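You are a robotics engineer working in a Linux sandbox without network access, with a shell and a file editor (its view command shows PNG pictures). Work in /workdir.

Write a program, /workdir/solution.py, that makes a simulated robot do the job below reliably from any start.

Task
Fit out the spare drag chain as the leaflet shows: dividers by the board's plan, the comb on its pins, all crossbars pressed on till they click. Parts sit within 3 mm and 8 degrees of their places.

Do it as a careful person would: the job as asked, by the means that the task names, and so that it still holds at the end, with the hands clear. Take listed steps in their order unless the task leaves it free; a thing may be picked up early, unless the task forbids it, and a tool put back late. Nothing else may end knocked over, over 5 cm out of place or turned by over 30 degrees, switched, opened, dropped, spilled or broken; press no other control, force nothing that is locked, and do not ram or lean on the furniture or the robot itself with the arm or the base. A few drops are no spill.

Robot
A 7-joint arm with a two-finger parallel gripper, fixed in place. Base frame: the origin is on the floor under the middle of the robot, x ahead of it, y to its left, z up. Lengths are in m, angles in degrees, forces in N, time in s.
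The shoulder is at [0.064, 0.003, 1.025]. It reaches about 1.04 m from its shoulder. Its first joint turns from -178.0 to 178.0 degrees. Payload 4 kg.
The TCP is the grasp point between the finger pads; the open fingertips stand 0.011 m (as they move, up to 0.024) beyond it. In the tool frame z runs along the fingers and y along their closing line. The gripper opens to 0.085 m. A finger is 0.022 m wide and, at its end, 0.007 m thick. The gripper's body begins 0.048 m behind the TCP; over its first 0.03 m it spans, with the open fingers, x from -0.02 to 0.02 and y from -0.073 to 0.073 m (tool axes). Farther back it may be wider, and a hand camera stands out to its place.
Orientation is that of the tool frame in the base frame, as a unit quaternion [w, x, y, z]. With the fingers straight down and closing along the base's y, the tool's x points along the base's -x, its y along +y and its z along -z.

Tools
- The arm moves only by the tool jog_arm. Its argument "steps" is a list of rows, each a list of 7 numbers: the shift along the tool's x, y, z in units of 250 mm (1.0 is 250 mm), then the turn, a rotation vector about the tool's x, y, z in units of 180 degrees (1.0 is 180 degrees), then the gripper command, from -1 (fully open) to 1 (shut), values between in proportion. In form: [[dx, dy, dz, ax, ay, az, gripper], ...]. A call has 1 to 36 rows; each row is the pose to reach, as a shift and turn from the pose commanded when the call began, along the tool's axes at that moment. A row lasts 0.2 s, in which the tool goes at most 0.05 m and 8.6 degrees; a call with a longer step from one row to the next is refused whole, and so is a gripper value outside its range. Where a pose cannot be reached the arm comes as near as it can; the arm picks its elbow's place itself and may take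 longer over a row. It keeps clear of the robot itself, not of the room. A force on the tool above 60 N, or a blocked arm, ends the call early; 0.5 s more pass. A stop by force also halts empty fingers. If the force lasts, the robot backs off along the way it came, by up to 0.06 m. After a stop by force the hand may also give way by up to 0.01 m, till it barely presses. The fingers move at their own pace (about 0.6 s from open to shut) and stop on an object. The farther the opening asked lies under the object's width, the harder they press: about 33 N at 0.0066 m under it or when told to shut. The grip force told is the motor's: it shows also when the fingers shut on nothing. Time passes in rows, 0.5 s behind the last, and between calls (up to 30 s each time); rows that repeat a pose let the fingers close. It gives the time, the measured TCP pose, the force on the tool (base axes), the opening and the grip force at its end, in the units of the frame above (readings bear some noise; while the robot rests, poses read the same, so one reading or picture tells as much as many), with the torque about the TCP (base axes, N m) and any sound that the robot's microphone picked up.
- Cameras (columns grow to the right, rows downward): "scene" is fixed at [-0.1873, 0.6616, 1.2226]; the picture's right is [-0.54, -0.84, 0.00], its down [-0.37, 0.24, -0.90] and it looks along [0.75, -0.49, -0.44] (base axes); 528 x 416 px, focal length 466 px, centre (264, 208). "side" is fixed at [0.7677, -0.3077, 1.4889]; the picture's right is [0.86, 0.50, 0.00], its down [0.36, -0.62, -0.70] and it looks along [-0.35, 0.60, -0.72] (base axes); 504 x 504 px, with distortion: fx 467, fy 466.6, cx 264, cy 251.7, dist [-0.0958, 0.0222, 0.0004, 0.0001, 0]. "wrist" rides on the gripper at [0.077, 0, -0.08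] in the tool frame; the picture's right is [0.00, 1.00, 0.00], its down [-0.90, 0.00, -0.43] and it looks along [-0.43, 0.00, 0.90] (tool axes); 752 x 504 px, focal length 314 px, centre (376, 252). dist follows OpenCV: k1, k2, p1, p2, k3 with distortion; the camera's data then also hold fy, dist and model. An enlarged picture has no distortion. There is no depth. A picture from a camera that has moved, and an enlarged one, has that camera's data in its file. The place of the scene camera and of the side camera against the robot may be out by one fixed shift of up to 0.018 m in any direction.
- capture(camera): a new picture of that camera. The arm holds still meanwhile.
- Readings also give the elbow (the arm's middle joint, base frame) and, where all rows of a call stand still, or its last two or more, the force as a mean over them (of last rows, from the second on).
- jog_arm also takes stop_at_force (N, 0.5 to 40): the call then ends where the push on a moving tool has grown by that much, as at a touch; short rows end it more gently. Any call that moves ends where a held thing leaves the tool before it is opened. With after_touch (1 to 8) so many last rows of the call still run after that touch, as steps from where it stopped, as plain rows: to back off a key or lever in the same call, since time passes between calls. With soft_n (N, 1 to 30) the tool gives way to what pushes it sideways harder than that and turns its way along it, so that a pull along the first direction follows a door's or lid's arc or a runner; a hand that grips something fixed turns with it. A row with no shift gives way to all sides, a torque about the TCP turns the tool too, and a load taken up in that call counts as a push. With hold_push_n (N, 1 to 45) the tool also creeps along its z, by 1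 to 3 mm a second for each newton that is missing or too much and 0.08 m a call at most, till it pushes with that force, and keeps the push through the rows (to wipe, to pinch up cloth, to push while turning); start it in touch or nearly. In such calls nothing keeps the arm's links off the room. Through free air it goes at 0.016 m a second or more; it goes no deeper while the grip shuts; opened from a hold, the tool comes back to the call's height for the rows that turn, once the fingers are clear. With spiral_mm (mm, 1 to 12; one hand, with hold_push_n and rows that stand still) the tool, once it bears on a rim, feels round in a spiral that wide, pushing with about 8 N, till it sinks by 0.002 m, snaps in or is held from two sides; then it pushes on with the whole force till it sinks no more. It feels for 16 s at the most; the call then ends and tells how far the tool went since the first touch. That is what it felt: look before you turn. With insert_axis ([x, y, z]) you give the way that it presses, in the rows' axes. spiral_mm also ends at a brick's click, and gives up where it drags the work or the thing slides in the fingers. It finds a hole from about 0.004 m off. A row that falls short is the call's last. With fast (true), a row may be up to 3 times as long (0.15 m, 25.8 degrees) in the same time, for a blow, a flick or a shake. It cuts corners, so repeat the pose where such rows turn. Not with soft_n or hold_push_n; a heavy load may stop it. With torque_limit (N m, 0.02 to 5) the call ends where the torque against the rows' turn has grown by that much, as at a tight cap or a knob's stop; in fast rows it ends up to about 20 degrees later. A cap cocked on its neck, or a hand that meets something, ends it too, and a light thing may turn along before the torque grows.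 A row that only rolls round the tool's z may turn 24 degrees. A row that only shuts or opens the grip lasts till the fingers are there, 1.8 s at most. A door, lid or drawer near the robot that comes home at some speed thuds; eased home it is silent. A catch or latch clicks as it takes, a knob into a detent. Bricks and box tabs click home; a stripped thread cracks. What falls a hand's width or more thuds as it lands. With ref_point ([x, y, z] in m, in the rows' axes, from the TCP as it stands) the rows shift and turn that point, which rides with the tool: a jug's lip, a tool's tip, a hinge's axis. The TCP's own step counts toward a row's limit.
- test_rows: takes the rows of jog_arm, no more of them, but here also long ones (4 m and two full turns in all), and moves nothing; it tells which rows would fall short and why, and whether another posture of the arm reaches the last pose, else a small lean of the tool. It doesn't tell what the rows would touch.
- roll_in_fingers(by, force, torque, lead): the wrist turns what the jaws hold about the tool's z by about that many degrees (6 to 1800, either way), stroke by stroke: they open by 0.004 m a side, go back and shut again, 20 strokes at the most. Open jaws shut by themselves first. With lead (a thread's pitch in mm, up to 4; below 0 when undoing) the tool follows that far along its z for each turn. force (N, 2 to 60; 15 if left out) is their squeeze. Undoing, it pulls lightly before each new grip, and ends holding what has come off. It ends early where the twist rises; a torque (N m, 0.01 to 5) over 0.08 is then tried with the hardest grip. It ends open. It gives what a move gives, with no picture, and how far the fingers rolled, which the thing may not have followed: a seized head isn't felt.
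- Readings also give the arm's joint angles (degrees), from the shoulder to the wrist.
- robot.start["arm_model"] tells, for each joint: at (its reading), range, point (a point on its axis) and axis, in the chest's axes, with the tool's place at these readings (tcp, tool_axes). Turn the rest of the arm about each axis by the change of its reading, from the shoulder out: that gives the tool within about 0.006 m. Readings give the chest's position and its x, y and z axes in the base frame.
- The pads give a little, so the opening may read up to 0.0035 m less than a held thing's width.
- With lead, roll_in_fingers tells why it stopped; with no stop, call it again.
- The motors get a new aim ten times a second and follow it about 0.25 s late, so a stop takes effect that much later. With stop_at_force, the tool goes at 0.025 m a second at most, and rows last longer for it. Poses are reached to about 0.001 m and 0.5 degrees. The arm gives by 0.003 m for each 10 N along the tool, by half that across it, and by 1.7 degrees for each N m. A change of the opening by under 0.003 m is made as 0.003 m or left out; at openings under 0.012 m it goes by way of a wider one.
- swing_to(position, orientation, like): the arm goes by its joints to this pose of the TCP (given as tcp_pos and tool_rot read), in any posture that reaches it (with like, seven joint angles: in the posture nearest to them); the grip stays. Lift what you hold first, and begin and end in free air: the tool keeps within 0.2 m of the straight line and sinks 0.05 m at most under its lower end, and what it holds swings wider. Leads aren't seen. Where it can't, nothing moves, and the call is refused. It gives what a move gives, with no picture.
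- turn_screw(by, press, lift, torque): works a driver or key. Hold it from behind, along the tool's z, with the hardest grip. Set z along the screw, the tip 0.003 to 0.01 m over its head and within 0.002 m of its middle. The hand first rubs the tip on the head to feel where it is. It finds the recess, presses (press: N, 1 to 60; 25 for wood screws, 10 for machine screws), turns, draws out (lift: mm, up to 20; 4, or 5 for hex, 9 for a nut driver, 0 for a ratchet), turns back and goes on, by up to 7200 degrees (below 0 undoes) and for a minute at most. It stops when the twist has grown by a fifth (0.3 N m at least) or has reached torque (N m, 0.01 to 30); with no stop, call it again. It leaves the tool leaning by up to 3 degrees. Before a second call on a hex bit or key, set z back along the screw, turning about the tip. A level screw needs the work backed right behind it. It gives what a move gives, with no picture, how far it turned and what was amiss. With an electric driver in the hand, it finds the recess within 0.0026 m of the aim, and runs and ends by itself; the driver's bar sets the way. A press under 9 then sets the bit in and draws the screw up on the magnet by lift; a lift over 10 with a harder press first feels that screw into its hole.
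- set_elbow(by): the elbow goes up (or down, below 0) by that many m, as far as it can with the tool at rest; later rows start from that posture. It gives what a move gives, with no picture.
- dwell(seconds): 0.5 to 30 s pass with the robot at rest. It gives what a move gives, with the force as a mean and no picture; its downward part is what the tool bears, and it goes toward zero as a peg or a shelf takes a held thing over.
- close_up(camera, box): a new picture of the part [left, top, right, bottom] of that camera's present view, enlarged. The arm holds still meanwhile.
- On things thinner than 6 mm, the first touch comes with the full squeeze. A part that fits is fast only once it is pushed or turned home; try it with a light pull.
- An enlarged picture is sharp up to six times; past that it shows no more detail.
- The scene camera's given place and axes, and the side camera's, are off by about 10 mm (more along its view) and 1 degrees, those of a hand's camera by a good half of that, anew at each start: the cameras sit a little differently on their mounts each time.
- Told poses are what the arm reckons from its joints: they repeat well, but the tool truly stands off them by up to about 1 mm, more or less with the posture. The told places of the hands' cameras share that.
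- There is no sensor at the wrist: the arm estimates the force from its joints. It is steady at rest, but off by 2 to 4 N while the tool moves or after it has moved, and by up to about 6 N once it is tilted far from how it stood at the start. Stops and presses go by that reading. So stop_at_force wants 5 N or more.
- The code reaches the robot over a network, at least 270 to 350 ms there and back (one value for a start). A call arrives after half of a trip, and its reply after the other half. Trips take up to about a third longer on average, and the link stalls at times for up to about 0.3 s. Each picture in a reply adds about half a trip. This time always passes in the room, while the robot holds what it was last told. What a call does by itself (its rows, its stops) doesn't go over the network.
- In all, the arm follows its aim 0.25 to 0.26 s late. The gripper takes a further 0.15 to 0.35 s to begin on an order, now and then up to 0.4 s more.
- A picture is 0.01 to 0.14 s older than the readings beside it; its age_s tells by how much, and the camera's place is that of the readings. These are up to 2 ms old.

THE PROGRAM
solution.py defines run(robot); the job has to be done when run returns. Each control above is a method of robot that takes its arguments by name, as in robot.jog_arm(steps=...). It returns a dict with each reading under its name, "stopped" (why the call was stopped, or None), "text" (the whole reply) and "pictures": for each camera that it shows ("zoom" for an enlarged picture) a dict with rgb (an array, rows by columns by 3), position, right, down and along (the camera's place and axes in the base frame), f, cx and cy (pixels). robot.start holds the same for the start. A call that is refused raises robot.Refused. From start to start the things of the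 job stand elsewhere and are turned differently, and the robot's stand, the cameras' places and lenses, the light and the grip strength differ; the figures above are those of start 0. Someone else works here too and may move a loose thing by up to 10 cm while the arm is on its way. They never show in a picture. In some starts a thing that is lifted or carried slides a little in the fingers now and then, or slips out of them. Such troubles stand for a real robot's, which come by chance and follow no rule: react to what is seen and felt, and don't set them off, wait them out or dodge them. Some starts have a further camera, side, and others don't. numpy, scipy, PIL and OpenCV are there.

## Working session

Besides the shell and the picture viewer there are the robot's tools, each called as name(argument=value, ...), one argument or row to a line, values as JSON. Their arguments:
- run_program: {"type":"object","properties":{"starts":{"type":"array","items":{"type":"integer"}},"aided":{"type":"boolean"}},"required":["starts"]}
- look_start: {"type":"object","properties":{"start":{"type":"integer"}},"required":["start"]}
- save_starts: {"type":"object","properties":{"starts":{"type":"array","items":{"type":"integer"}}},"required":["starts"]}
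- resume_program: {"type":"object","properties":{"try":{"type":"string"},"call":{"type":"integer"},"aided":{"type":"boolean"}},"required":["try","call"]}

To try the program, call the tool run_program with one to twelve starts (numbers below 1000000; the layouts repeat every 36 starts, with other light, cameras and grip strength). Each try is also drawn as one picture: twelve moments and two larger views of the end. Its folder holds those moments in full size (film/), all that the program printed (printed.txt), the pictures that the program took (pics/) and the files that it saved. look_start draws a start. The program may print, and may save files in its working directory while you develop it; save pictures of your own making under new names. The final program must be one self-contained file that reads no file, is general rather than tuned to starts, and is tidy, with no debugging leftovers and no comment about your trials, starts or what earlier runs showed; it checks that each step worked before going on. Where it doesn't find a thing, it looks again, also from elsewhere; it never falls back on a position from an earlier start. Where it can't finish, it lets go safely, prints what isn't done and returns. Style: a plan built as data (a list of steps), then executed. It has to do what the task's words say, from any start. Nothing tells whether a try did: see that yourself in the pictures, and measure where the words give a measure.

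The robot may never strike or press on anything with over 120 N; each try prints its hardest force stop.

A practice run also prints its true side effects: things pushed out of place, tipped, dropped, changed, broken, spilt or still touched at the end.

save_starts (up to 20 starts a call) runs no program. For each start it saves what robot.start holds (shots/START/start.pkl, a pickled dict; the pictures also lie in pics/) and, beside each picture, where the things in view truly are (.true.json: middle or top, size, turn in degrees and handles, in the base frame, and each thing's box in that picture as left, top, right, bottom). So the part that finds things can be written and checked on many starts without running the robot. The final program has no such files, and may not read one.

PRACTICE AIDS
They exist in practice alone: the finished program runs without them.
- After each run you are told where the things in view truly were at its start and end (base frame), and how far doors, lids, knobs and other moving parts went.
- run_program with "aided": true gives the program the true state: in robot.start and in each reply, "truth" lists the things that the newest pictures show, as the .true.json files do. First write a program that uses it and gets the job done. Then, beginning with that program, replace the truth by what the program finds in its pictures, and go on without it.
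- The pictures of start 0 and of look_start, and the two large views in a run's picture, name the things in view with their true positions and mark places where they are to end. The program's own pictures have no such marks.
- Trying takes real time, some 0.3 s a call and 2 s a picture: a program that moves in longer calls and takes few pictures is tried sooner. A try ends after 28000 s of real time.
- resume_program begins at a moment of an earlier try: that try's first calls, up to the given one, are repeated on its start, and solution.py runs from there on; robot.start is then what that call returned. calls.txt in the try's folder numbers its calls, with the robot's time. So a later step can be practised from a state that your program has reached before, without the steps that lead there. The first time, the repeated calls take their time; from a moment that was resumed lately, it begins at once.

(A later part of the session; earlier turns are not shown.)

```bash
cd /workdir && cat src/f_hand.py src/g_arm.py src/h_bench.py
```

```text
# ---------------------------------------------------------------- the hand

FULL_OPENING = 85.0
HAND_BODY = Solids.spanning([
    (-24, 24, -77, 77, -90, -44), (-42, 42, -42, 42, -160, -66), (-61, -38, -22, 22, -140, -84),
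    (60, 106, -22, 22, -120, -69), (30, 86, -50, 50, -210, -86), (-55, 55, -55, 55, -340, -150)]).surface(14.0)


def tip_reach(opening):
    """How far the fingertips stand beyond the TCP; they swing on 57 mm links."""
    return 23.7 - 0.91 * (57.15 - np.sqrt(57.15 ** 2 - (opening / 2 - 5) ** 2))


def fingers(narrow, wide):
    """The room that the fingers take up between two openings: tips, shafts, links and knuckles."""
    tip, spans = tip_reach(narrow), []
    for half_width, thickness, z0, z1 in ((11, 7, tip - 6.5, tip), (11, 13.5, tip - 38, tip - 6.5),
                                          (15, 33, tip - 58, tip - 38), (19, 50 - 0.2 * wide, -70, tip - 58)):
        spans += [(-half_width, half_width, narrow / 2, wide / 2 + thickness, z0, z1),
                  (-half_width, half_width, -wide / 2 - thickness, -narrow / 2, z0, z1)]
    return Solids.spanning(spans)


@lru_cache(maxsize=None)
def finger_points(narrow, wide):
    boxes = fingers(narrow, wide).boxes
    return np.vstack([Solids(boxes[:4]).surface(4.0), Solids(boxes[4:]).surface(8.0)])


@dataclass
class Grasp:
    tool: Pose              # in the part's frame
    width: float
    opening: float          # on the way in

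    @property
    def release(self):
        return self.width + 6.0


def pad_area(kind, grasp):
    """The mm2 of the part's side that a pad covers."""
    tip = tip_reach(grasp.width)
    pad = grasp.tool(corners(np.arange(-10.5, 11), (0,), np.arange(tip - 25.5, tip)))
    return int(np.all(np.abs(pad) <= kind.half, axis=1).sum())


def all_grasps(kind):
    """The deepest grasps across the part's width and by its ends, from all round, each with its cost."""
    for axis, sign, pitch, room in product((1, 0), (1, -1), range(-180, 180, 5), (6.0, 2.5)):
        y = sign * np.eye(3)[axis]
        z = spin(pitch * y) @ -UP
        width = 2 * kind.half[axis]
        tool = Pose(kind.grip_point + (5.5 - tip_reach(width)) * z, np.column_stack([np.cross(y, z), y, z]))
        yield Grasp(tool, width, min(width + 2 * room, FULL_OPENING)), 1.5 * (axis == 0) + 2.0 * (room < 3)


# ---------------------------------------------------------------- the arm

class Arm:
    """Moves in absolute poses, and knows what the arm can reach."""

    def __init__(self, robot):
        self.robot = robot
        self.opening = FULL_OPENING
        self.clicks = 0
        self.read(robot.start)
        self.aim = self.tool
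        model = robot.start['arm_model']
        joints = 1000 * np.array(model['point'])
        self.shoulder = vec(*joints[0][:2], joints[1][2]) + 1000 * np.array(robot.start['chest position'])
        self.upper_arm = np.linalg.norm(joints[3] - joints[1])
        self.forearm = np.linalg.norm(joints[5] - joints[3])
        self.hand = np.linalg.norm(1000 * np.array(model['tcp']) - joints[5])

    def read(self, reply):
        w, x, y, z = reply['tool_rot']
        self.tool = Pose(1000 * np.array(reply['tcp_pos']), Rotation.from_quat([x, y, z, w]).as_matrix())
        self.width = 1000 * reply['width']
        self.force = np.array(reply['contact_force'], float)
        self.clicks += any(sound in str(reply.get('heard')) for sound in ('snap', 'click'))

    def bearing(self, point):
        return azimuth(point - self.shoulder)

    def heading(self, pose):
        """The side on which the hand camera stands; 0 is away from the robot."""
        level = pose.R[:, 0] + np.cross(UP, pose.R[:, 1])
        return wrap(azimuth(level) - self.bearing(pose.p))

    def strain(self, pose):
        """0 for an easy pose, 1 and more for one at or past the arm's limits."""
        to_wrist = pose.p - self.hand * pose.R[:, 2] - self.shoulder
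        span = np.linalg.norm(to_wrist)
        stretch = (span / (self.upper_arm + self.forearm) - 0.93) / 0.05
        if stretch >= 1:
            return stretch
        lift = np.arccos(np.clip((self.upper_arm ** 2 + span ** 2 - self.forearm ** 2)
                                 / (2 * self.upper_arm * span), -1, 1))
        side = unit(np.cross(to_wrist, UP))
        forearm = to_wrist - spin(np.degrees(lift) * side) @ to_wrist * self.upper_arm / span
        bend = angle_between(forearm, pose.R[:, 2]) * np.sign(np.cross(pose.R[:, 2], forearm) @ side)
        return max(0.0, stretch, (330 - span) / 60, (30 - bend) / 18, (bend - 100) / 12,
                   (abs(self.heading(pose)) - 120) / 35)

    def swing(self, goal):
        """Go by the joints into the plain elbow-up posture."""
        x, y, z, w = Rotation.from_matrix(goal.R).as_quat().tolist()
        like = [self.bearing(goal.p), 20.0, 0.0, 80.0, 0.0, 70.0, self.heading(goal)]
        self.read(self.robot.swing_to(position=(goal.p / 1000).tolist(), orientation=[w, x, y, z], like=like))
        self.aim = self.tool

    def path(self, start, goal, pace=45.0):
        """Poses for the rows from start to goal; the wrist never rolls through its end stop."""
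        roll = self.heading(goal) - self.heading(start) + wrap(self.bearing(goal.p) - self.bearing(start.p))
        lean = rotvec_of((turn('z', roll) @ start.R).T @ goal.R)
        count = int(max(np.linalg.norm(goal.p - start.p) / pace, (abs(roll) + np.linalg.norm(lean)) / 8)) + 1
        return [Pose(start.p + t * (goal.p - start.p), turn('z', t * roll) @ start.R @ spin(t * lean))
                for t in np.arange(1, count + 1) / count]

    def follow(self, poses, pushing=False, **options):
        """Run through the poses; False if the arm was stopped or fell short.

        In free air the measured pose then serves as the aim; while pushing, the two differ."""
        grip = float(np.clip(1 - 2 * self.opening / FULL_OPENING, -1, 1))
        for first in range(0, len(poses), 30):
            chunk = poses[first:first + 30]
            steps = [self.aim.inv() @ pose for pose in chunk]
            rows = [[*(step.p / 250).tolist(), *(rotvec_of(step.R) / 180).tolist(), grip] for step in steps]
            reply = self.robot.jog_arm(steps=rows, **options)
            self.read(reply)
            if reply['stopped'] or 'out of reach' in reply['text']:
                self.aim = self.tool
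                return False
            self.aim = chunk[-1]
        if not pushing:
            self.aim = self.tool
        return True

    def go(self, goal, pace=45.0, **options):
        return self.follow(self.path(self.aim, goal, pace) + [goal], **options)

    def settle_at(self, goal, pace=45.0, **options):
        """Go there and take out what is left of the error."""
        arrived = self.go(goal, pace, **options)
        for _ in range(2):
            if arrived and (np.linalg.norm(self.tool.p - goal.p) > 0.35 or misalignment(self.tool, goal) > 0.4):
                arrived = self.go(goal)
        return arrived

    def set_opening(self, opening):
        """Open or shut the fingers, and wait till they stand still."""
        self.opening = opening
        for _ in range(3):
            before = self.width
            self.follow([self.aim] * 3)
            if abs(self.width - before) < 0.3 or abs(self.width - opening) < 1.5:
                break


# ---------------------------------------------------------------- moving about and looking

SEARCH_HEIGHT = 1110.0      # of the TCP, above all that stands on the bench
SURVEY_TARGETS = ((-190, -70), (30, 0), (250, -70), (270, 90))


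class Bench:
    """What is known of the bench, and the moves and looks that keep it known."""

    def __init__(self, robot):
        self.robot, self.arm = robot, Arm(robot)
        self.start_view = View(robot.start['pictures']['wrist'])
        self.eye = self.arm.tool.inv() @ self.start_view.told
        self.mount, self.gains = Pose(), 1.0
        self.kit = None
        self.loose = []
        self.fitted = {}
        self.held = self.grasp = None

    def obstacles(self, without=None):
        parts = [part for part in self.loose + list(self.fitted.values()) if part not in (without, self.held)]
        return KIT_SOLIDS.at(self.kit) + Solids((part.pose, part.kind.half) for part in parts)

    def clearance(self, tool, solids, narrow, wide, load=np.empty((0, 3))):
        points = tool(np.vstack([finger_points(narrow, wide), HAND_BODY, load]))
        return solids.gap(points[points[:, 2] < self.kit.p[2] + 90])

    def intrusion(self, tool):
        """How deep the hand's body reaches into the room where the leaflet may stand."""
        return max(0.0, -LEAFLET.at(self.kit).gap(tool(HAND_BODY)))

    def travel(self, goal):
        """Go up as far as is needed, across, and down to the goal."""
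        arm, solids = self.arm, self.obstacles()
        narrow, wide = sorted((round(arm.width), round(self.grasp.width if self.held else arm.opening)))
        load = self.held.kind.solid(self.grasp.tool.inv()).surface(6.0) if self.held else np.empty((0, 3))
        allowed = max(self.intrusion(arm.aim), self.intrusion(goal)) + 1
        for lift in (0, 10, 20, 35, 50, 75, 100, 140):
            up, over = (Pose((*end.p[:2], max(arm.aim.p[2], goal.p[2]) + lift), end.R) for end in (arm.aim, goal))
            if all(self.clearance(pose, solids, narrow, wide, load) > 12 and self.intrusion(pose) <= allowed
                   for pose in arm.path(up, over, 15.0)):
                break
        poses = arm.path(arm.aim, up) + [up] + arm.path(up, over) + [over] + arm.path(over, goal, 25.0) + [goal]
        if not arm.follow(poses):
            self.check_hold()
            if not arm.go(goal, stop_at_force=15):
                raise Trouble('the arm did not get there')

    def check_hold(self):
        if self.held and self.arm.width < 0.5 * self.grasp.width:
            part, self.held = self.held, None
            self.loose.remove(part)
            raise Trouble(f'a {part.kind.name} slipped out of the fingers')

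    def picture(self, target=None, radius=None):
        """From where the hand stands: all that it sees, or enlarged to `radius` round the target."""
        whole = self.start_view
        middle, half = whole.size / 2, whole.size / 2
        if target is not None:
            seen = (self.arm.tool @ self.eye @ self.mount).inv()(target)
            half = half * np.clip(radius * whole.f / seen[2] / half[1], 1 / 6, 1)
            middle = np.clip(whole.centre + whole.f * seen[:2] / seen[2], half, whole.size - half)
        reply = self.robot.close_up(camera='wrist', box=[*(middle - half).tolist(), *(middle + half).tolist()])
        width = max(self.arm.width, 0.0)
        return View(reply['pictures']['zoom'], self.mount, fingers(width, width).at(self.arm.tool), self.gains)

    def viewpoint(self, target, distance, sight, heading):
        """The tool pose from which the target is seen along `sight`, well above the fingertips."""
        line = self.eye.R @ unit(vec(0, -0.22, 1))
        R = turn('z', self.arm.bearing(target) + heading) @ DOWN
        for wanted in (-UP, sight):
            axis = np.cross(R @ line, wanted)
            R = spin(axis / (np.linalg.norm(axis) + 1e-12) * angle_between(R @ line, wanted)) @ R
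        return Pose(target - distance * sight - R @ self.eye.p, R)

    def look(self, target, distance, slant, radius=None, heading=None):
        """Picture the target from above, moved aside by `slant` times the distance if the arm can."""
        heading = self.arm.heading(self.arm.aim) if heading is None else heading
        outward = turn('z', self.arm.bearing(target))[:, 0]
        options = []
        for side, inward, farther in product(range(-120, 121, 15), (0, 0.2, 0.4, 0.7, -0.2), (0, 40)):
            tool = self.viewpoint(target, distance + farther, unit(inward * outward - slant - UP), side)
            strain = self.arm.strain(tool)
            if strain < 0.9:
                options.append((3 * strain ** 2 + 5 * abs(inward) + abs(side - heading) / 100 + farther / 40, tool))
        solids, best = self.obstacles(), (np.inf, None)
        for cost, tool in sorted(options, key=lambda option: option[0]):
            if cost < best[0] and self.clearance(tool, solids, 0, FULL_OPENING) > 15:
                best = min(best, (cost + self.intrusion(tool) / 4, tool), key=lambda option: option[0])
        if best[1] is None:
            raise Trouble('there is no place to look from')
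        self.travel(best[1])
        return self.picture(target, radius) if radius else self.picture()

    def two_views(self, pose, radius):
        """Close pictures of a part from either side, a little toward its ends."""
        slant = turn('z', azimuth(pose.R[:, 0])) @ vec(0.2, 0.33, 0)
        if (self.arm.tool(self.eye.p) - pose.p) @ slant < 0:
            slant = -slant
        return [self.look(pose.p, 190.0, side * slant, radius) for side in (1, -1)]

    def rise(self):
        self.arm.go(Pose((*self.arm.aim.p[:2], max(self.arm.aim.p[2], SEARCH_HEIGHT)), self.arm.aim.R))

    def spot_board(self, first):
        """Look down from high up, at this bearing and then to its sides, till the board shows."""
        self.rise()
        for offset, pitch in product((0, 40, -40, 80, -80), (-20, -40)):
            R = turn('z', wrap(first + offset))
            place = self.arm.shoulder * (1, 1, 0) + R @ vec(430, 0, SEARCH_HEIGHT)
            self.arm.swing(Pose(place, R @ turn('y', pitch) @ DOWN))
            view = self.picture()
            height = self.kit.p[2] if self.kit else BENCH_HEIGHT
            score, kit = spot_kit(view, vec(*view.camera.p[:2], height), 500)
            if score > 0.55:
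                return kit
        raise Trouble('the board is not to be seen')

    def locate_board(self, bearing):
        """Fit the kit frame, and the hand camera's mount with it, to pictures of the labels."""
        self.kit = self.spot_board(bearing)
        views, guesses = [], []
        for u, heading, slant in ((-30, 0, -0.1), (40, 75, 0.1), (110, 0, 0.3), (40, -75, -0.3)):
            outward = turn('z', self.arm.bearing(self.kit.p))[:, 0]
            view = self.look(self.kit((u, -85, 0)), 240.0, slant * outward, 140.0, heading)
            frames = [self.kit @ Pose(R=turn('z', yaw)) for yaw in range(-2, 3)]
            views.append(view)
            guesses.append(match_drawing(view, frames, (-70, 150, -150, -35), 25, 1.0)[1])
        self.kit, self.mount, _ = fit_labels(views, guesses, self.mount)
        wide = self.wide_views()
        self.kit, self.mount, shares = fit_labels(views + wide, [self.kit] * len(views + wide), self.mount)
        if np.median(shares[:len(views)]) < 0.5:
            raise Trouble("the board's labels are not where they seemed to be")
        self.gains = white_balance(wide, self.kit)
        for view in views + wide:
            view.gains = self.gains
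        return views, wide

    def wide_views(self):
        return [self.look(self.kit((u, v, 0)), 380.0, np.zeros(3), heading=0) for u, v in SURVEY_TARGETS]

    def survey(self, kinds, views):
        """Renew the list of loose parts of these kinds; dividers in their holders stay on it."""
        self.loose = [part for part in self.loose
                      if part.kind not in kinds or part is self.held or self.in_holder(part)]
        for kind in kinds:
            for guesses in spot_parts(kind, views, self.kit, SURROUNDINGS):
                known = [part for part in self.loose + list(self.fitted.values()) if part.kind is kind]
                if not is_claimed(guesses[0], known, views):
                    pose, merit = best_fit(kind, guesses, views, self.obstacles())
                    if merit > 0.5 and is_solid(kind, pose, views) and not is_claimed(pose, known, views):
                        self.loose.append(Part(kind, pose))

    def in_holder(self, part):
        return any(np.linalg.norm(self.kit(seat.pose.p) - part.pose.p) < 4 for seat in HOLDER_SEATS)

    def inspect(self, part):
        """Measure a loose part's pose from close by; False if it is not there."""
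        kind = part.kind
        others = [other for other in self.loose + list(self.fitted.values())
                  if other.kind is kind and other is not part]
        for _ in range(3):
            views, solids = self.two_views(part.pose, kind.half[0] + 22), self.obstacles(part)
            u, v, _ = self.kit.inv()(part.pose.p)
            guesses = [part.pose]
            for place in spot_parts(kind, views, self.kit, (u - 70, u + 70, v - 70, v + 70)):
                if not is_claimed(place[0], others, views):
                    guesses += place
                    break
            pose, merit = best_fit(kind, guesses, views, solids)
            if merit < 0.4 or not is_solid(kind, pose, views):
                return False
            shift, part.pose = np.linalg.norm(pose.p - part.pose.p), pose
            if shift < 15 and merit > 0.6:
                return True
        return False
```

```bash
cd /workdir && cat src/i_job.py src/z_run.py dev/hook.py
```

```text
# ---------------------------------------------------------------- handling the parts

MAX_ATTEMPTS = 8
MAX_PRESS = 34.0            # N
FEEL_ROUND = ((0, 0), (0, 0), (1.8, 0), (-1.8, 0), (0, 1.8), (0, -1.8), (3.6, 0), (-3.6, 0))
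FREE_PATCHES = ((-130, -85), (215, -75), (235, 50), (40, -85))
HALF_TURN = Pose(R=turn('z', 180))


class Job(Bench):
    """The steps of the job. Each one checks its result and raises Trouble if it cannot get it."""

    def __init__(self, robot):
        super().__init__(robot)
        self.clicks_before = 0

    def get_bearings(self):
        """Find the board and the parts; gives the cells of the plan that take a divider."""
        hints = [spot_kit(View(picture), vec(300, 0, BENCH_HEIGHT), 750)
                 for picture in self.robot.start['pictures'].values()]
        score, hint = max(hints, key=lambda hint: hint[0])
        close, wide = self.locate_board(self.arm.bearing(hint((40, -80, 0)) if score > 0.5 else self.arm.tool.p))
        self.loose = [Part(DIVIDER, self.kit @ seat.pose) for seat in HOLDER_SEATS]
        self.survey((COMB, CROSSBAR), wide)
        cells = read_cells(close, self.kit)
        return [cell for cell, yellow in cells.items() if yellow]

    # -- choosing a grasp

    def effort(self, tool):
        strain = self.arm.strain(tool)
        return (lean_of(tool) / 25) ** 2 + 3 * strain ** 2 if strain < 1 else np.inf

    def choose_grasp(self, part, seats, max_lean):
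        """The cheapest grasp that works both where the part lies and at one of the (seat, cost) pairs.

        Gives the grasp, the seat and the part's pose in it, or None."""
        goals = [(seat, self.kit @ seat.pose @ way, cost) for seat, cost in seats for way in (Pose(), HALF_TURN)]
        options = []
        for grasp, cost in all_grasps(part.kind):
            if lean_of(part.pose @ grasp.tool) < 62:
                cost += self.effort(part.pose @ grasp.tool)
                options += [(cost + extra + self.effort(goal @ grasp.tool), grasp, seat, goal)
                            for seat, goal, extra in goals
                            if cost < np.inf and goal.R[2] @ grasp.tool.R[:, 2] < -np.cos(np.radians(max_lean))]
        solids, best, least = self.obstacles(part), None, np.inf
        for cost, grasp, seat, goal in sorted(options, key=lambda option: option[0])[:400]:
            if cost >= least:
                break
            grasp = self.backed_off(part, grasp, goal, solids)
            if grasp:
                cost += 100 / pad_area(part.kind, grasp)
                cost += sum(self.intrusion(pose @ grasp.tool) for pose in (part.pose, goal)) / 5
                if cost < least:
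                    best, least = (grasp, seat, goal), cost
        return best

    def backed_off(self, part, grasp, goal, solids):
        """The grasp, drawn back till the hand is clear at both ends of the move; None if it never is."""
        while pad_area(part.kind, grasp) >= 6:
            gap = min(self.clearance(part.pose @ grasp.tool, solids, grasp.width, grasp.opening),
                      self.clearance(goal @ grasp.tool, solids, grasp.width, grasp.release))
            if gap > 1.2:
                return grasp
            grasp = Grasp(grasp.tool @ Pose((0, 0, gap - 1.4)), grasp.width, grasp.opening)
        return None

    def free_patches(self, part):
        solids = Solids((other.pose, other.kind.half) for other in self.loose if other is not part)
        ring = np.array([turn('z', angle) @ vec(radius, 0, 5) for angle in range(0, 360, 20) for radius in (0, 25, 45)])
        return sorted(FREE_PATCHES, key=lambda patch: -min(solids.gap(self.kit(ring + (*patch, 0))), 25))[:2]

    def resting_places(self, part):
        """(seat, cost) pairs at which to lay the part down, best a quarter turn nearer to upright."""
        kind = part.kind
        roll = 90 * round(azimuth(part.pose.R[2, ::-1]) / 90)
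        rolls = [(roll, 12.0)]
        if abs(roll) == 90:
            rolls += [(roll - np.sign(roll) * by, (90 - by) / 12) for by in kind.quarter_turns]
        elif roll:
            rolls += [(side * (180 - by), (90 - by) / 12) for by in kind.quarter_turns[:2] for side in (1, -1)]
        seats = [(seat, 0.0) for seat in HOLDER_SEATS if kind is DIVIDER and not any(
            np.linalg.norm(self.kit(seat.pose.p) - other.pose.p) < 25 for other in self.loose if other is not part)]
        for patch, (roll, cost), yaw in product(self.free_patches(part), rolls, range(0, 360, 30)):
            R = turn('z', yaw) @ turn('x', roll)
            seats.append((Seat(kind, Pose((*patch, kind.height(R)), R)), cost))
        return seats

    # -- single moves

    def pick(self, part, grasp):
        arm, tool = self.arm, part.pose @ grasp.tool
        away = unit(UP - tool.R[2, 1] * tool.R[:, 1])
        above = tool.shifted((2 * part.kind.height(part.pose.R) + 22) * away)
        arm.opening = grasp.opening
        self.travel(above)
        view = self.picture(part.pose.p, part.kind.half[0] + 15)
        pose, merit = fit_pose(part.kind, part.pose, [view], self.obstacles(part),
                               (1, 1, 0.3, 0.5, 0.5, 1), (2.5, 1.5))
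        if merit < 0.45:
            raise Trouble(f'the {part.kind.name} is no longer where it was')
        tool = Pose(tool.p + (pose.p - part.pose.p) * (1, 1, 0), tool.R)
        arm.settle_at(tool.shifted((2 * part.kind.height(part.pose.R) + 3) * away), 15.0)
        if not arm.go(tool, 5.0, stop_at_force=9):
            arm.go(above, 15.0)
            raise Trouble(f'the fingers met something beside the {part.kind.name}')
        arm.set_opening(0.0)
        if not -3.6 < arm.width - grasp.width < 2.5 or arm.width < 2:
            arm.set_opening(grasp.opening)
            arm.go(above, 15.0)
            raise Trouble(f'the fingers did not close on the {part.kind.name}')
        self.held, self.grasp = part, grasp
        self.clicks_before = arm.clicks
        arm.go(arm.aim.shifted(22 * UP), 8.0)
        self.check_hold()

    def measure_hold(self):
        """See how the part sits in the fingers now; the pads leave it free in their plane only."""
        self.check_hold()
        kind, believed = self.held.kind, self.arm.tool @ self.grasp.tool.inv()
        view = self.picture(believed.p, kind.half[0] + 14)
        pinched = np.abs(self.grasp.tool.R[:, 1])
        slack = np.concatenate([3.0 - 2.5 * pinched, 0.5 + 4.0 * pinched])
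        pose, merit = fit_pose(kind, believed, [view], Solids([]), slack, (8, 5, 3, 2, 1.2, 1.0))
        if merit > 0.5:
            self.grasp = Grasp(pose.inv() @ self.arm.tool, self.grasp.width, self.grasp.opening)

    def release(self):
        arm, part = self.arm, self.held
        arm.follow([arm.tool], pushing=False)
        part.pose, self.held = arm.tool @ self.grasp.tool.inv(), None
        arm.set_opening(self.grasp.release)
        away = unit(UP - arm.tool.R[2, 1] * arm.tool.R[:, 1])
        arm.go(arm.aim.shifted(35 * away), 12.0)

    def place(self, seat, goal):
        """Lower the held part into the seat, feeling round if it lands on the rim, and let go."""
        arm = self.arm
        for offset in FEEL_ROUND:
            hover = (goal @ self.grasp.tool).shifted((seat.depth + 14) * UP)
            self.travel(hover) if np.linalg.norm(hover.p - arm.aim.p) > 30 else arm.go(hover, 10.0)
            self.measure_hold()
            tool = (goal @ self.grasp.tool).shifted(self.kit.R @ vec(*offset, 0))
            if (self.clearance(tool, self.obstacles(), self.grasp.width, self.grasp.release) < -1.0
                    or arm.strain(tool) > 1.1):
                raise Trouble(f'the {seat.kind.name} has shifted too far in the fingers')
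            arm.settle_at(tool.shifted((seat.depth + 4) * UP), 10.0)
            arm.go(tool.shifted(-3.5 * UP), 2.0, pushing=True, stop_at_force=9)
            self.check_hold()
            if arm.tool.p[2] - tool.p[2] < 2.8 or not seat.depth:
                return self.release()
            arm.go(arm.aim.shifted((seat.depth + 6) * UP), 10.0)
        raise Trouble(f'the {seat.kind.name} does not go into its place')

    def let_go(self):
        """Lay whatever is held down gently on a free patch of the board."""
        if self.held and self.arm.width >= 0.5 * self.grasp.width:
            self.arm.go(self.arm.aim.shifted(25 * UP), 10.0)
            pose = self.arm.tool @ self.grasp.tool.inv()
            rest = self.kit((*self.free_patches(self.held)[0], self.held.kind.height(pose.R)))
            tool = self.arm.tool.shifted(rest - pose.p)
            self.travel(tool.shifted(20 * UP))
            self.arm.go(tool.shifted(-3 * UP), 4.0, pushing=True, stop_at_force=8)
            self.release()
        self.held = None

    # -- the steps

    def fetch(self, kind, seat):
        """The loose part of this kind that is to go next, freshly measured."""
        for _ in range(3):
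            spare = [part for part in self.loose if part.kind is kind]
            for part in sorted(spare, key=lambda part: (
                    part.failures, np.linalg.norm(part.pose.p - self.kit(seat.pose.p)))):
                if self.inspect(part):
                    return part
                self.loose.remove(part)
            self.survey((kind,), self.wide_views())
        raise Trouble(f'no loose {kind.name} is to be seen')

    def is_seated(self, part, seat, views):
        goal = self.kit @ seat.pose
        pose, merit = fit_pose(part.kind, goal, views, self.obstacles(part), (3, 3, 3, 5, 5, 5), (4, 3, 2, 1.2))
        if merit > 0.5:
            part.pose = pose
        return merit > 0.5 and np.linalg.norm(pose.p - goal.p) < 2.5 and misalignment(pose, goal) < 6.5

    def fit(self, seat):
        """Bring a part into the seat, turning it over first if it lies wrongly."""
        kind, reason = seat.kind, None
        for _ in range(MAX_ATTEMPTS):
            part = self.fetch(kind, seat)
            try:
                move = (self.choose_grasp(part, [(seat, 0.0)], 32.0)
                        or self.choose_grasp(part, self.resting_places(part), 62.0))
                if not move:
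                    raise Trouble(f'the {kind.name} cannot be gripped where it lies')
                grasp, target, goal = move
                self.pick(part, grasp)
                self.place(target, goal)
                if target is seat:
                    if not self.is_seated(part, seat, self.two_views(goal, kind.half[0] + 15)):
                        raise Trouble(f'the {kind.name} does not sit right')
                    self.loose.remove(part)
                    self.fitted[seat] = part
                    return
            except Trouble as trouble:
                reason = trouble
                print(f'Trying again: {trouble}.')
                part.failures += 1
                self.let_go()
        raise Trouble(reason or f'the {kind.name} could not be turned upright')

    def press(self, seat):
        """Push the crossbar down with the shut fingertips, harder step by step, till it clicks."""
        arm, bar = self.arm, self.fitted[seat]
        top = bar.pose.p + (CROSSBAR.half[2] + tip_reach(0)) * UP
        tool = min((Pose(top, self.kit.R @ turn('z', yaw) @ DOWN) for yaw in (0, 90, 180, 270)),
                   key=lambda tool: self.effort(tool) + self.intrusion(tool) / 5
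                   + abs(arm.heading(tool) - arm.heading(arm.aim)) / 200)
        arm.opening = 0.0
        self.travel(tool.shifted(15 * UP))
        arm.settle_at(tool.shifted(4 * UP), 10.0)
        at_rest = arm.force[2]
        for depth in np.arange(8.0, 27.0, 2.5):
            if arm.clicks > self.clicks_before or arm.force[2] - at_rest > MAX_PRESS:
                break
            arm.go(tool.shifted(-depth * UP), 3.0, pushing=True)
        arm.go(tool.shifted(25 * UP), 8.0)
        if arm.clicks == self.clicks_before:
            raise Trouble('the crossbar does not click')


# ---------------------------------------------------------------- the plan

@dataclass
class Step:
    text: str
    action: object
    seat: Seat


def make_plan(cells):
    """The leaflet's steps, in its order, for the cells that the board's plan marks."""
    plan = [Step(f"divider in link {link + 1}, {('near', 'far')[row]} slot", Job.fit, SLOT_SEATS[link, row])
            for link, row in sorted(cells)]
    plan.append(Step('comb on its pins', Job.fit, COMB_SEAT))
    for link, seat in enumerate(NOTCH_SEATS):
        plan.append(Step(f'crossbar laid on link {link + 1}', Job.fit, seat))
        plan.append(Step(f'crossbar of link {link + 1} pressed till it clicks', Job.press, seat))
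    return plan


def run(robot):
    job = Job(robot)
    plan = make_plan(job.get_bearings())
    try:
        while plan:
            plan[0].action(job, plan[0].seat)
            print('Done:', plan.pop(0).text)
    except (Trouble, robot.Refused) as trouble:
        print(f'Stopped, because {trouble}. Not done:', '; '.join(step.text for step in plan))
        job.let_go()
    job.rise()


# ======== development logging (not part of the final program)
import pickle as _pk, time as _tm, traceback as _tb
_LOG = open('log.txt', 'w'); _VIEWS = []; _J = [None]; _T = [0.0]; _N = [0]; _TRUTH = []
np.set_printoptions(suppress=True, linewidth=200, precision=2)
def _log(*a): print(f'[{_N[0]} {_T[0]:.0f}s]', *a, file=_LOG, flush=True)
def _d(pose):
    j = _J[0]; q = j.kit.inv() @ pose if j and j.kit else pose
    return f'{q.p.round(1)} yaw {azimuth(q.R[:,0]):.1f} pitch {np.degrees(np.arcsin(np.clip(q.R[2,0],-1,1))):.1f} roll {azimuth(q.R[2,::-1]):.1f}'
def _tr(kind, p):
    c = [t for t in _TRUTH if kind.name in t['name']]
    if not c: return ''
    t = min(c, key=lambda t: np.linalg.norm(1000 * np.array(t['centre']) - p)); k = _J[0].kit
    return f" |true-est {((1000*np.array(t['centre'])-p)@k.R).round(1)} yaw {wrap(t['yaw']-azimuth(k.R[:,0])):.0f} tilt {t['tilt']}"
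class _Robot:
    def __init__(s, r): s._r = r; s.start = r.start; s.Refused = r.Refused
    def __getattr__(s, n):
        f = getattr(s._r, n)
        def g(**k):
            o = f(**k); _N[0] += 1; _T[0] = o.get('time_s', _T[0]); s.last = o
            if 'truth' in o and n == 'close_up': _TRUTH[:] = o['truth']
            if o.get('stopped') or 'out of reach' in o['text'] or o.get('heard'):
                _log('  !', n, o.get('stopped'), 'REACH' if 'out of reach' in o['text'] else '', o.get('heard'), 'F', np.round(o.get('contact_force'), 1), 'w', o.get('width'), 'J', np.round(o.get('joint angles')))
            return o
        return g
def _wrap(owner, name, after=None, before=None):
    f = getattr(owner, name) if owner else globals()[name]
    def g(*a, **k):
        m = before(*a, **k) if before else None
        r = f(*a, **k)
        if after: after(r, m, *a, **k)
        return r
    setattr(owner, name, g) if owner else globals().__setitem__(name, g)
def _pp(p): return (p.p, p.R)
def _pic(v, m, j, *a, **k):
    v.n = _N[0]
    _VIEWS.append(dict(n=_N[0], tool=_pp(j.arm.tool), width=j.arm.width, mount=_pp(j.mount), kit=j.kit and _pp(j.kit), truth=list(_TRUTH)))
_CALLS = []
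def _fit(r, m, kind, guess, views, solids, *a):
    _CALLS.append(dict(kind=kind.name, guess=_pp(guess), views=[v.n for v in views], solids=[(_pp(p), h) for p, h in solids.boxes], args=a, pose=_pp(r[0]), merit=r[1], by=_tb.extract_stack()[-3].name))
    if _CALLS[-1]['by'] in ('pick', 'measure_hold', 'is_seated'):
        q = guess.inv() @ r[0]
        _log('   ', _CALLS[-1]['by'], kind.name, q.p.round(1), rotvec_of(q.R).round(1), f'merit {r[1]:.2f}', _tr(kind, r[0].p))
_wrap(Bench, 'picture', _pic); _wrap(None, 'fit_pose', _fit)
_wrap(None, 'fit_labels', lambda r, m, *a: _log('labels', r[0].p.round(1), round(azimuth(r[0].R[:, 0]), 2), r[1].p.round(1), rotvec_of(r[1].R), np.round(r[2], 2)))
_wrap(None, 'read_cells', lambda r, m, *a: _log('cells', ''.join({True: 'Y', False: '.', None: '?'}[v] for v in r.values())))
_wrap(Bench, 'survey', lambda r, m, j, kinds, v: [_log('  survey', p.kind.name, _d(p.pose), _tr(p.kind, p.pose.p)) for p in j.loose if p.kind in kinds])
_wrap(Bench, 'inspect', lambda r, m, j, p: _log('inspect', r, p.kind.name, _d(p.pose), [round(c['merit'], 2) for c in _CALLS[m:]], _tr(p.kind, p.pose.p)), lambda *a: len(_CALLS))
def _cg(r, m, j, p, seats, lean):
    if not r: return _log('    grasp none', round(_tm.process_time() - m, 1))
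    g, seat, goal = r; a, b = p.pose @ g.tool, goal @ g.tool
    _log(f'    grasp w {g.width}/{g.opening} pad {pad_area(p.kind, g)} lean {lean_of(a):.0f}/{lean_of(b):.0f} head {j.arm.heading(a):.0f}/{j.arm.heading(b):.0f} strain {j.arm.strain(a):.1f}/{j.arm.strain(b):.1f} intr {j.intrusion(a):.0f}/{j.intrusion(b):.0f} to {_d(goal)} cpu {_tm.process_time() - m:.1f}')
_wrap(Job, 'choose_grasp', _cg, lambda *a: _tm.process_time())
_wrap(Job, 'pick', lambda r, m, j, *a: _log('    picked w', j.arm.width, 'J', np.round(j.robot.last['joint angles'])))
def _go(r, m, arm, goal, *a, **k):
    if k.get('pushing'): _log('    push: over aim', ((arm.tool.p - goal.p) @ _J[0].kit.R).round(1), 'F', (arm.force @ _J[0].kit.R).round(1))
_wrap(Arm, 'go', _go)
_wrap(Job, '__init__', lambda r, m, j, *a: _J.__setitem__(0, j))
_wrap(Trouble, '__init__', lambda r, m, t, *a: _log('TROUBLE', *a))
_run, _print = run, print
def print(*a, **k):
    if k or not str(a[0]).startswith('Done'): _print(*a, **k)
    else: _log(*a)
def run(robot):
    try: _run(_Robot(robot))
    finally:
        _log('end cpu', round(_tm.process_time()))
        _pk.dump((_VIEWS, _CALLS), open('dev.pkl', 'wb'))
```

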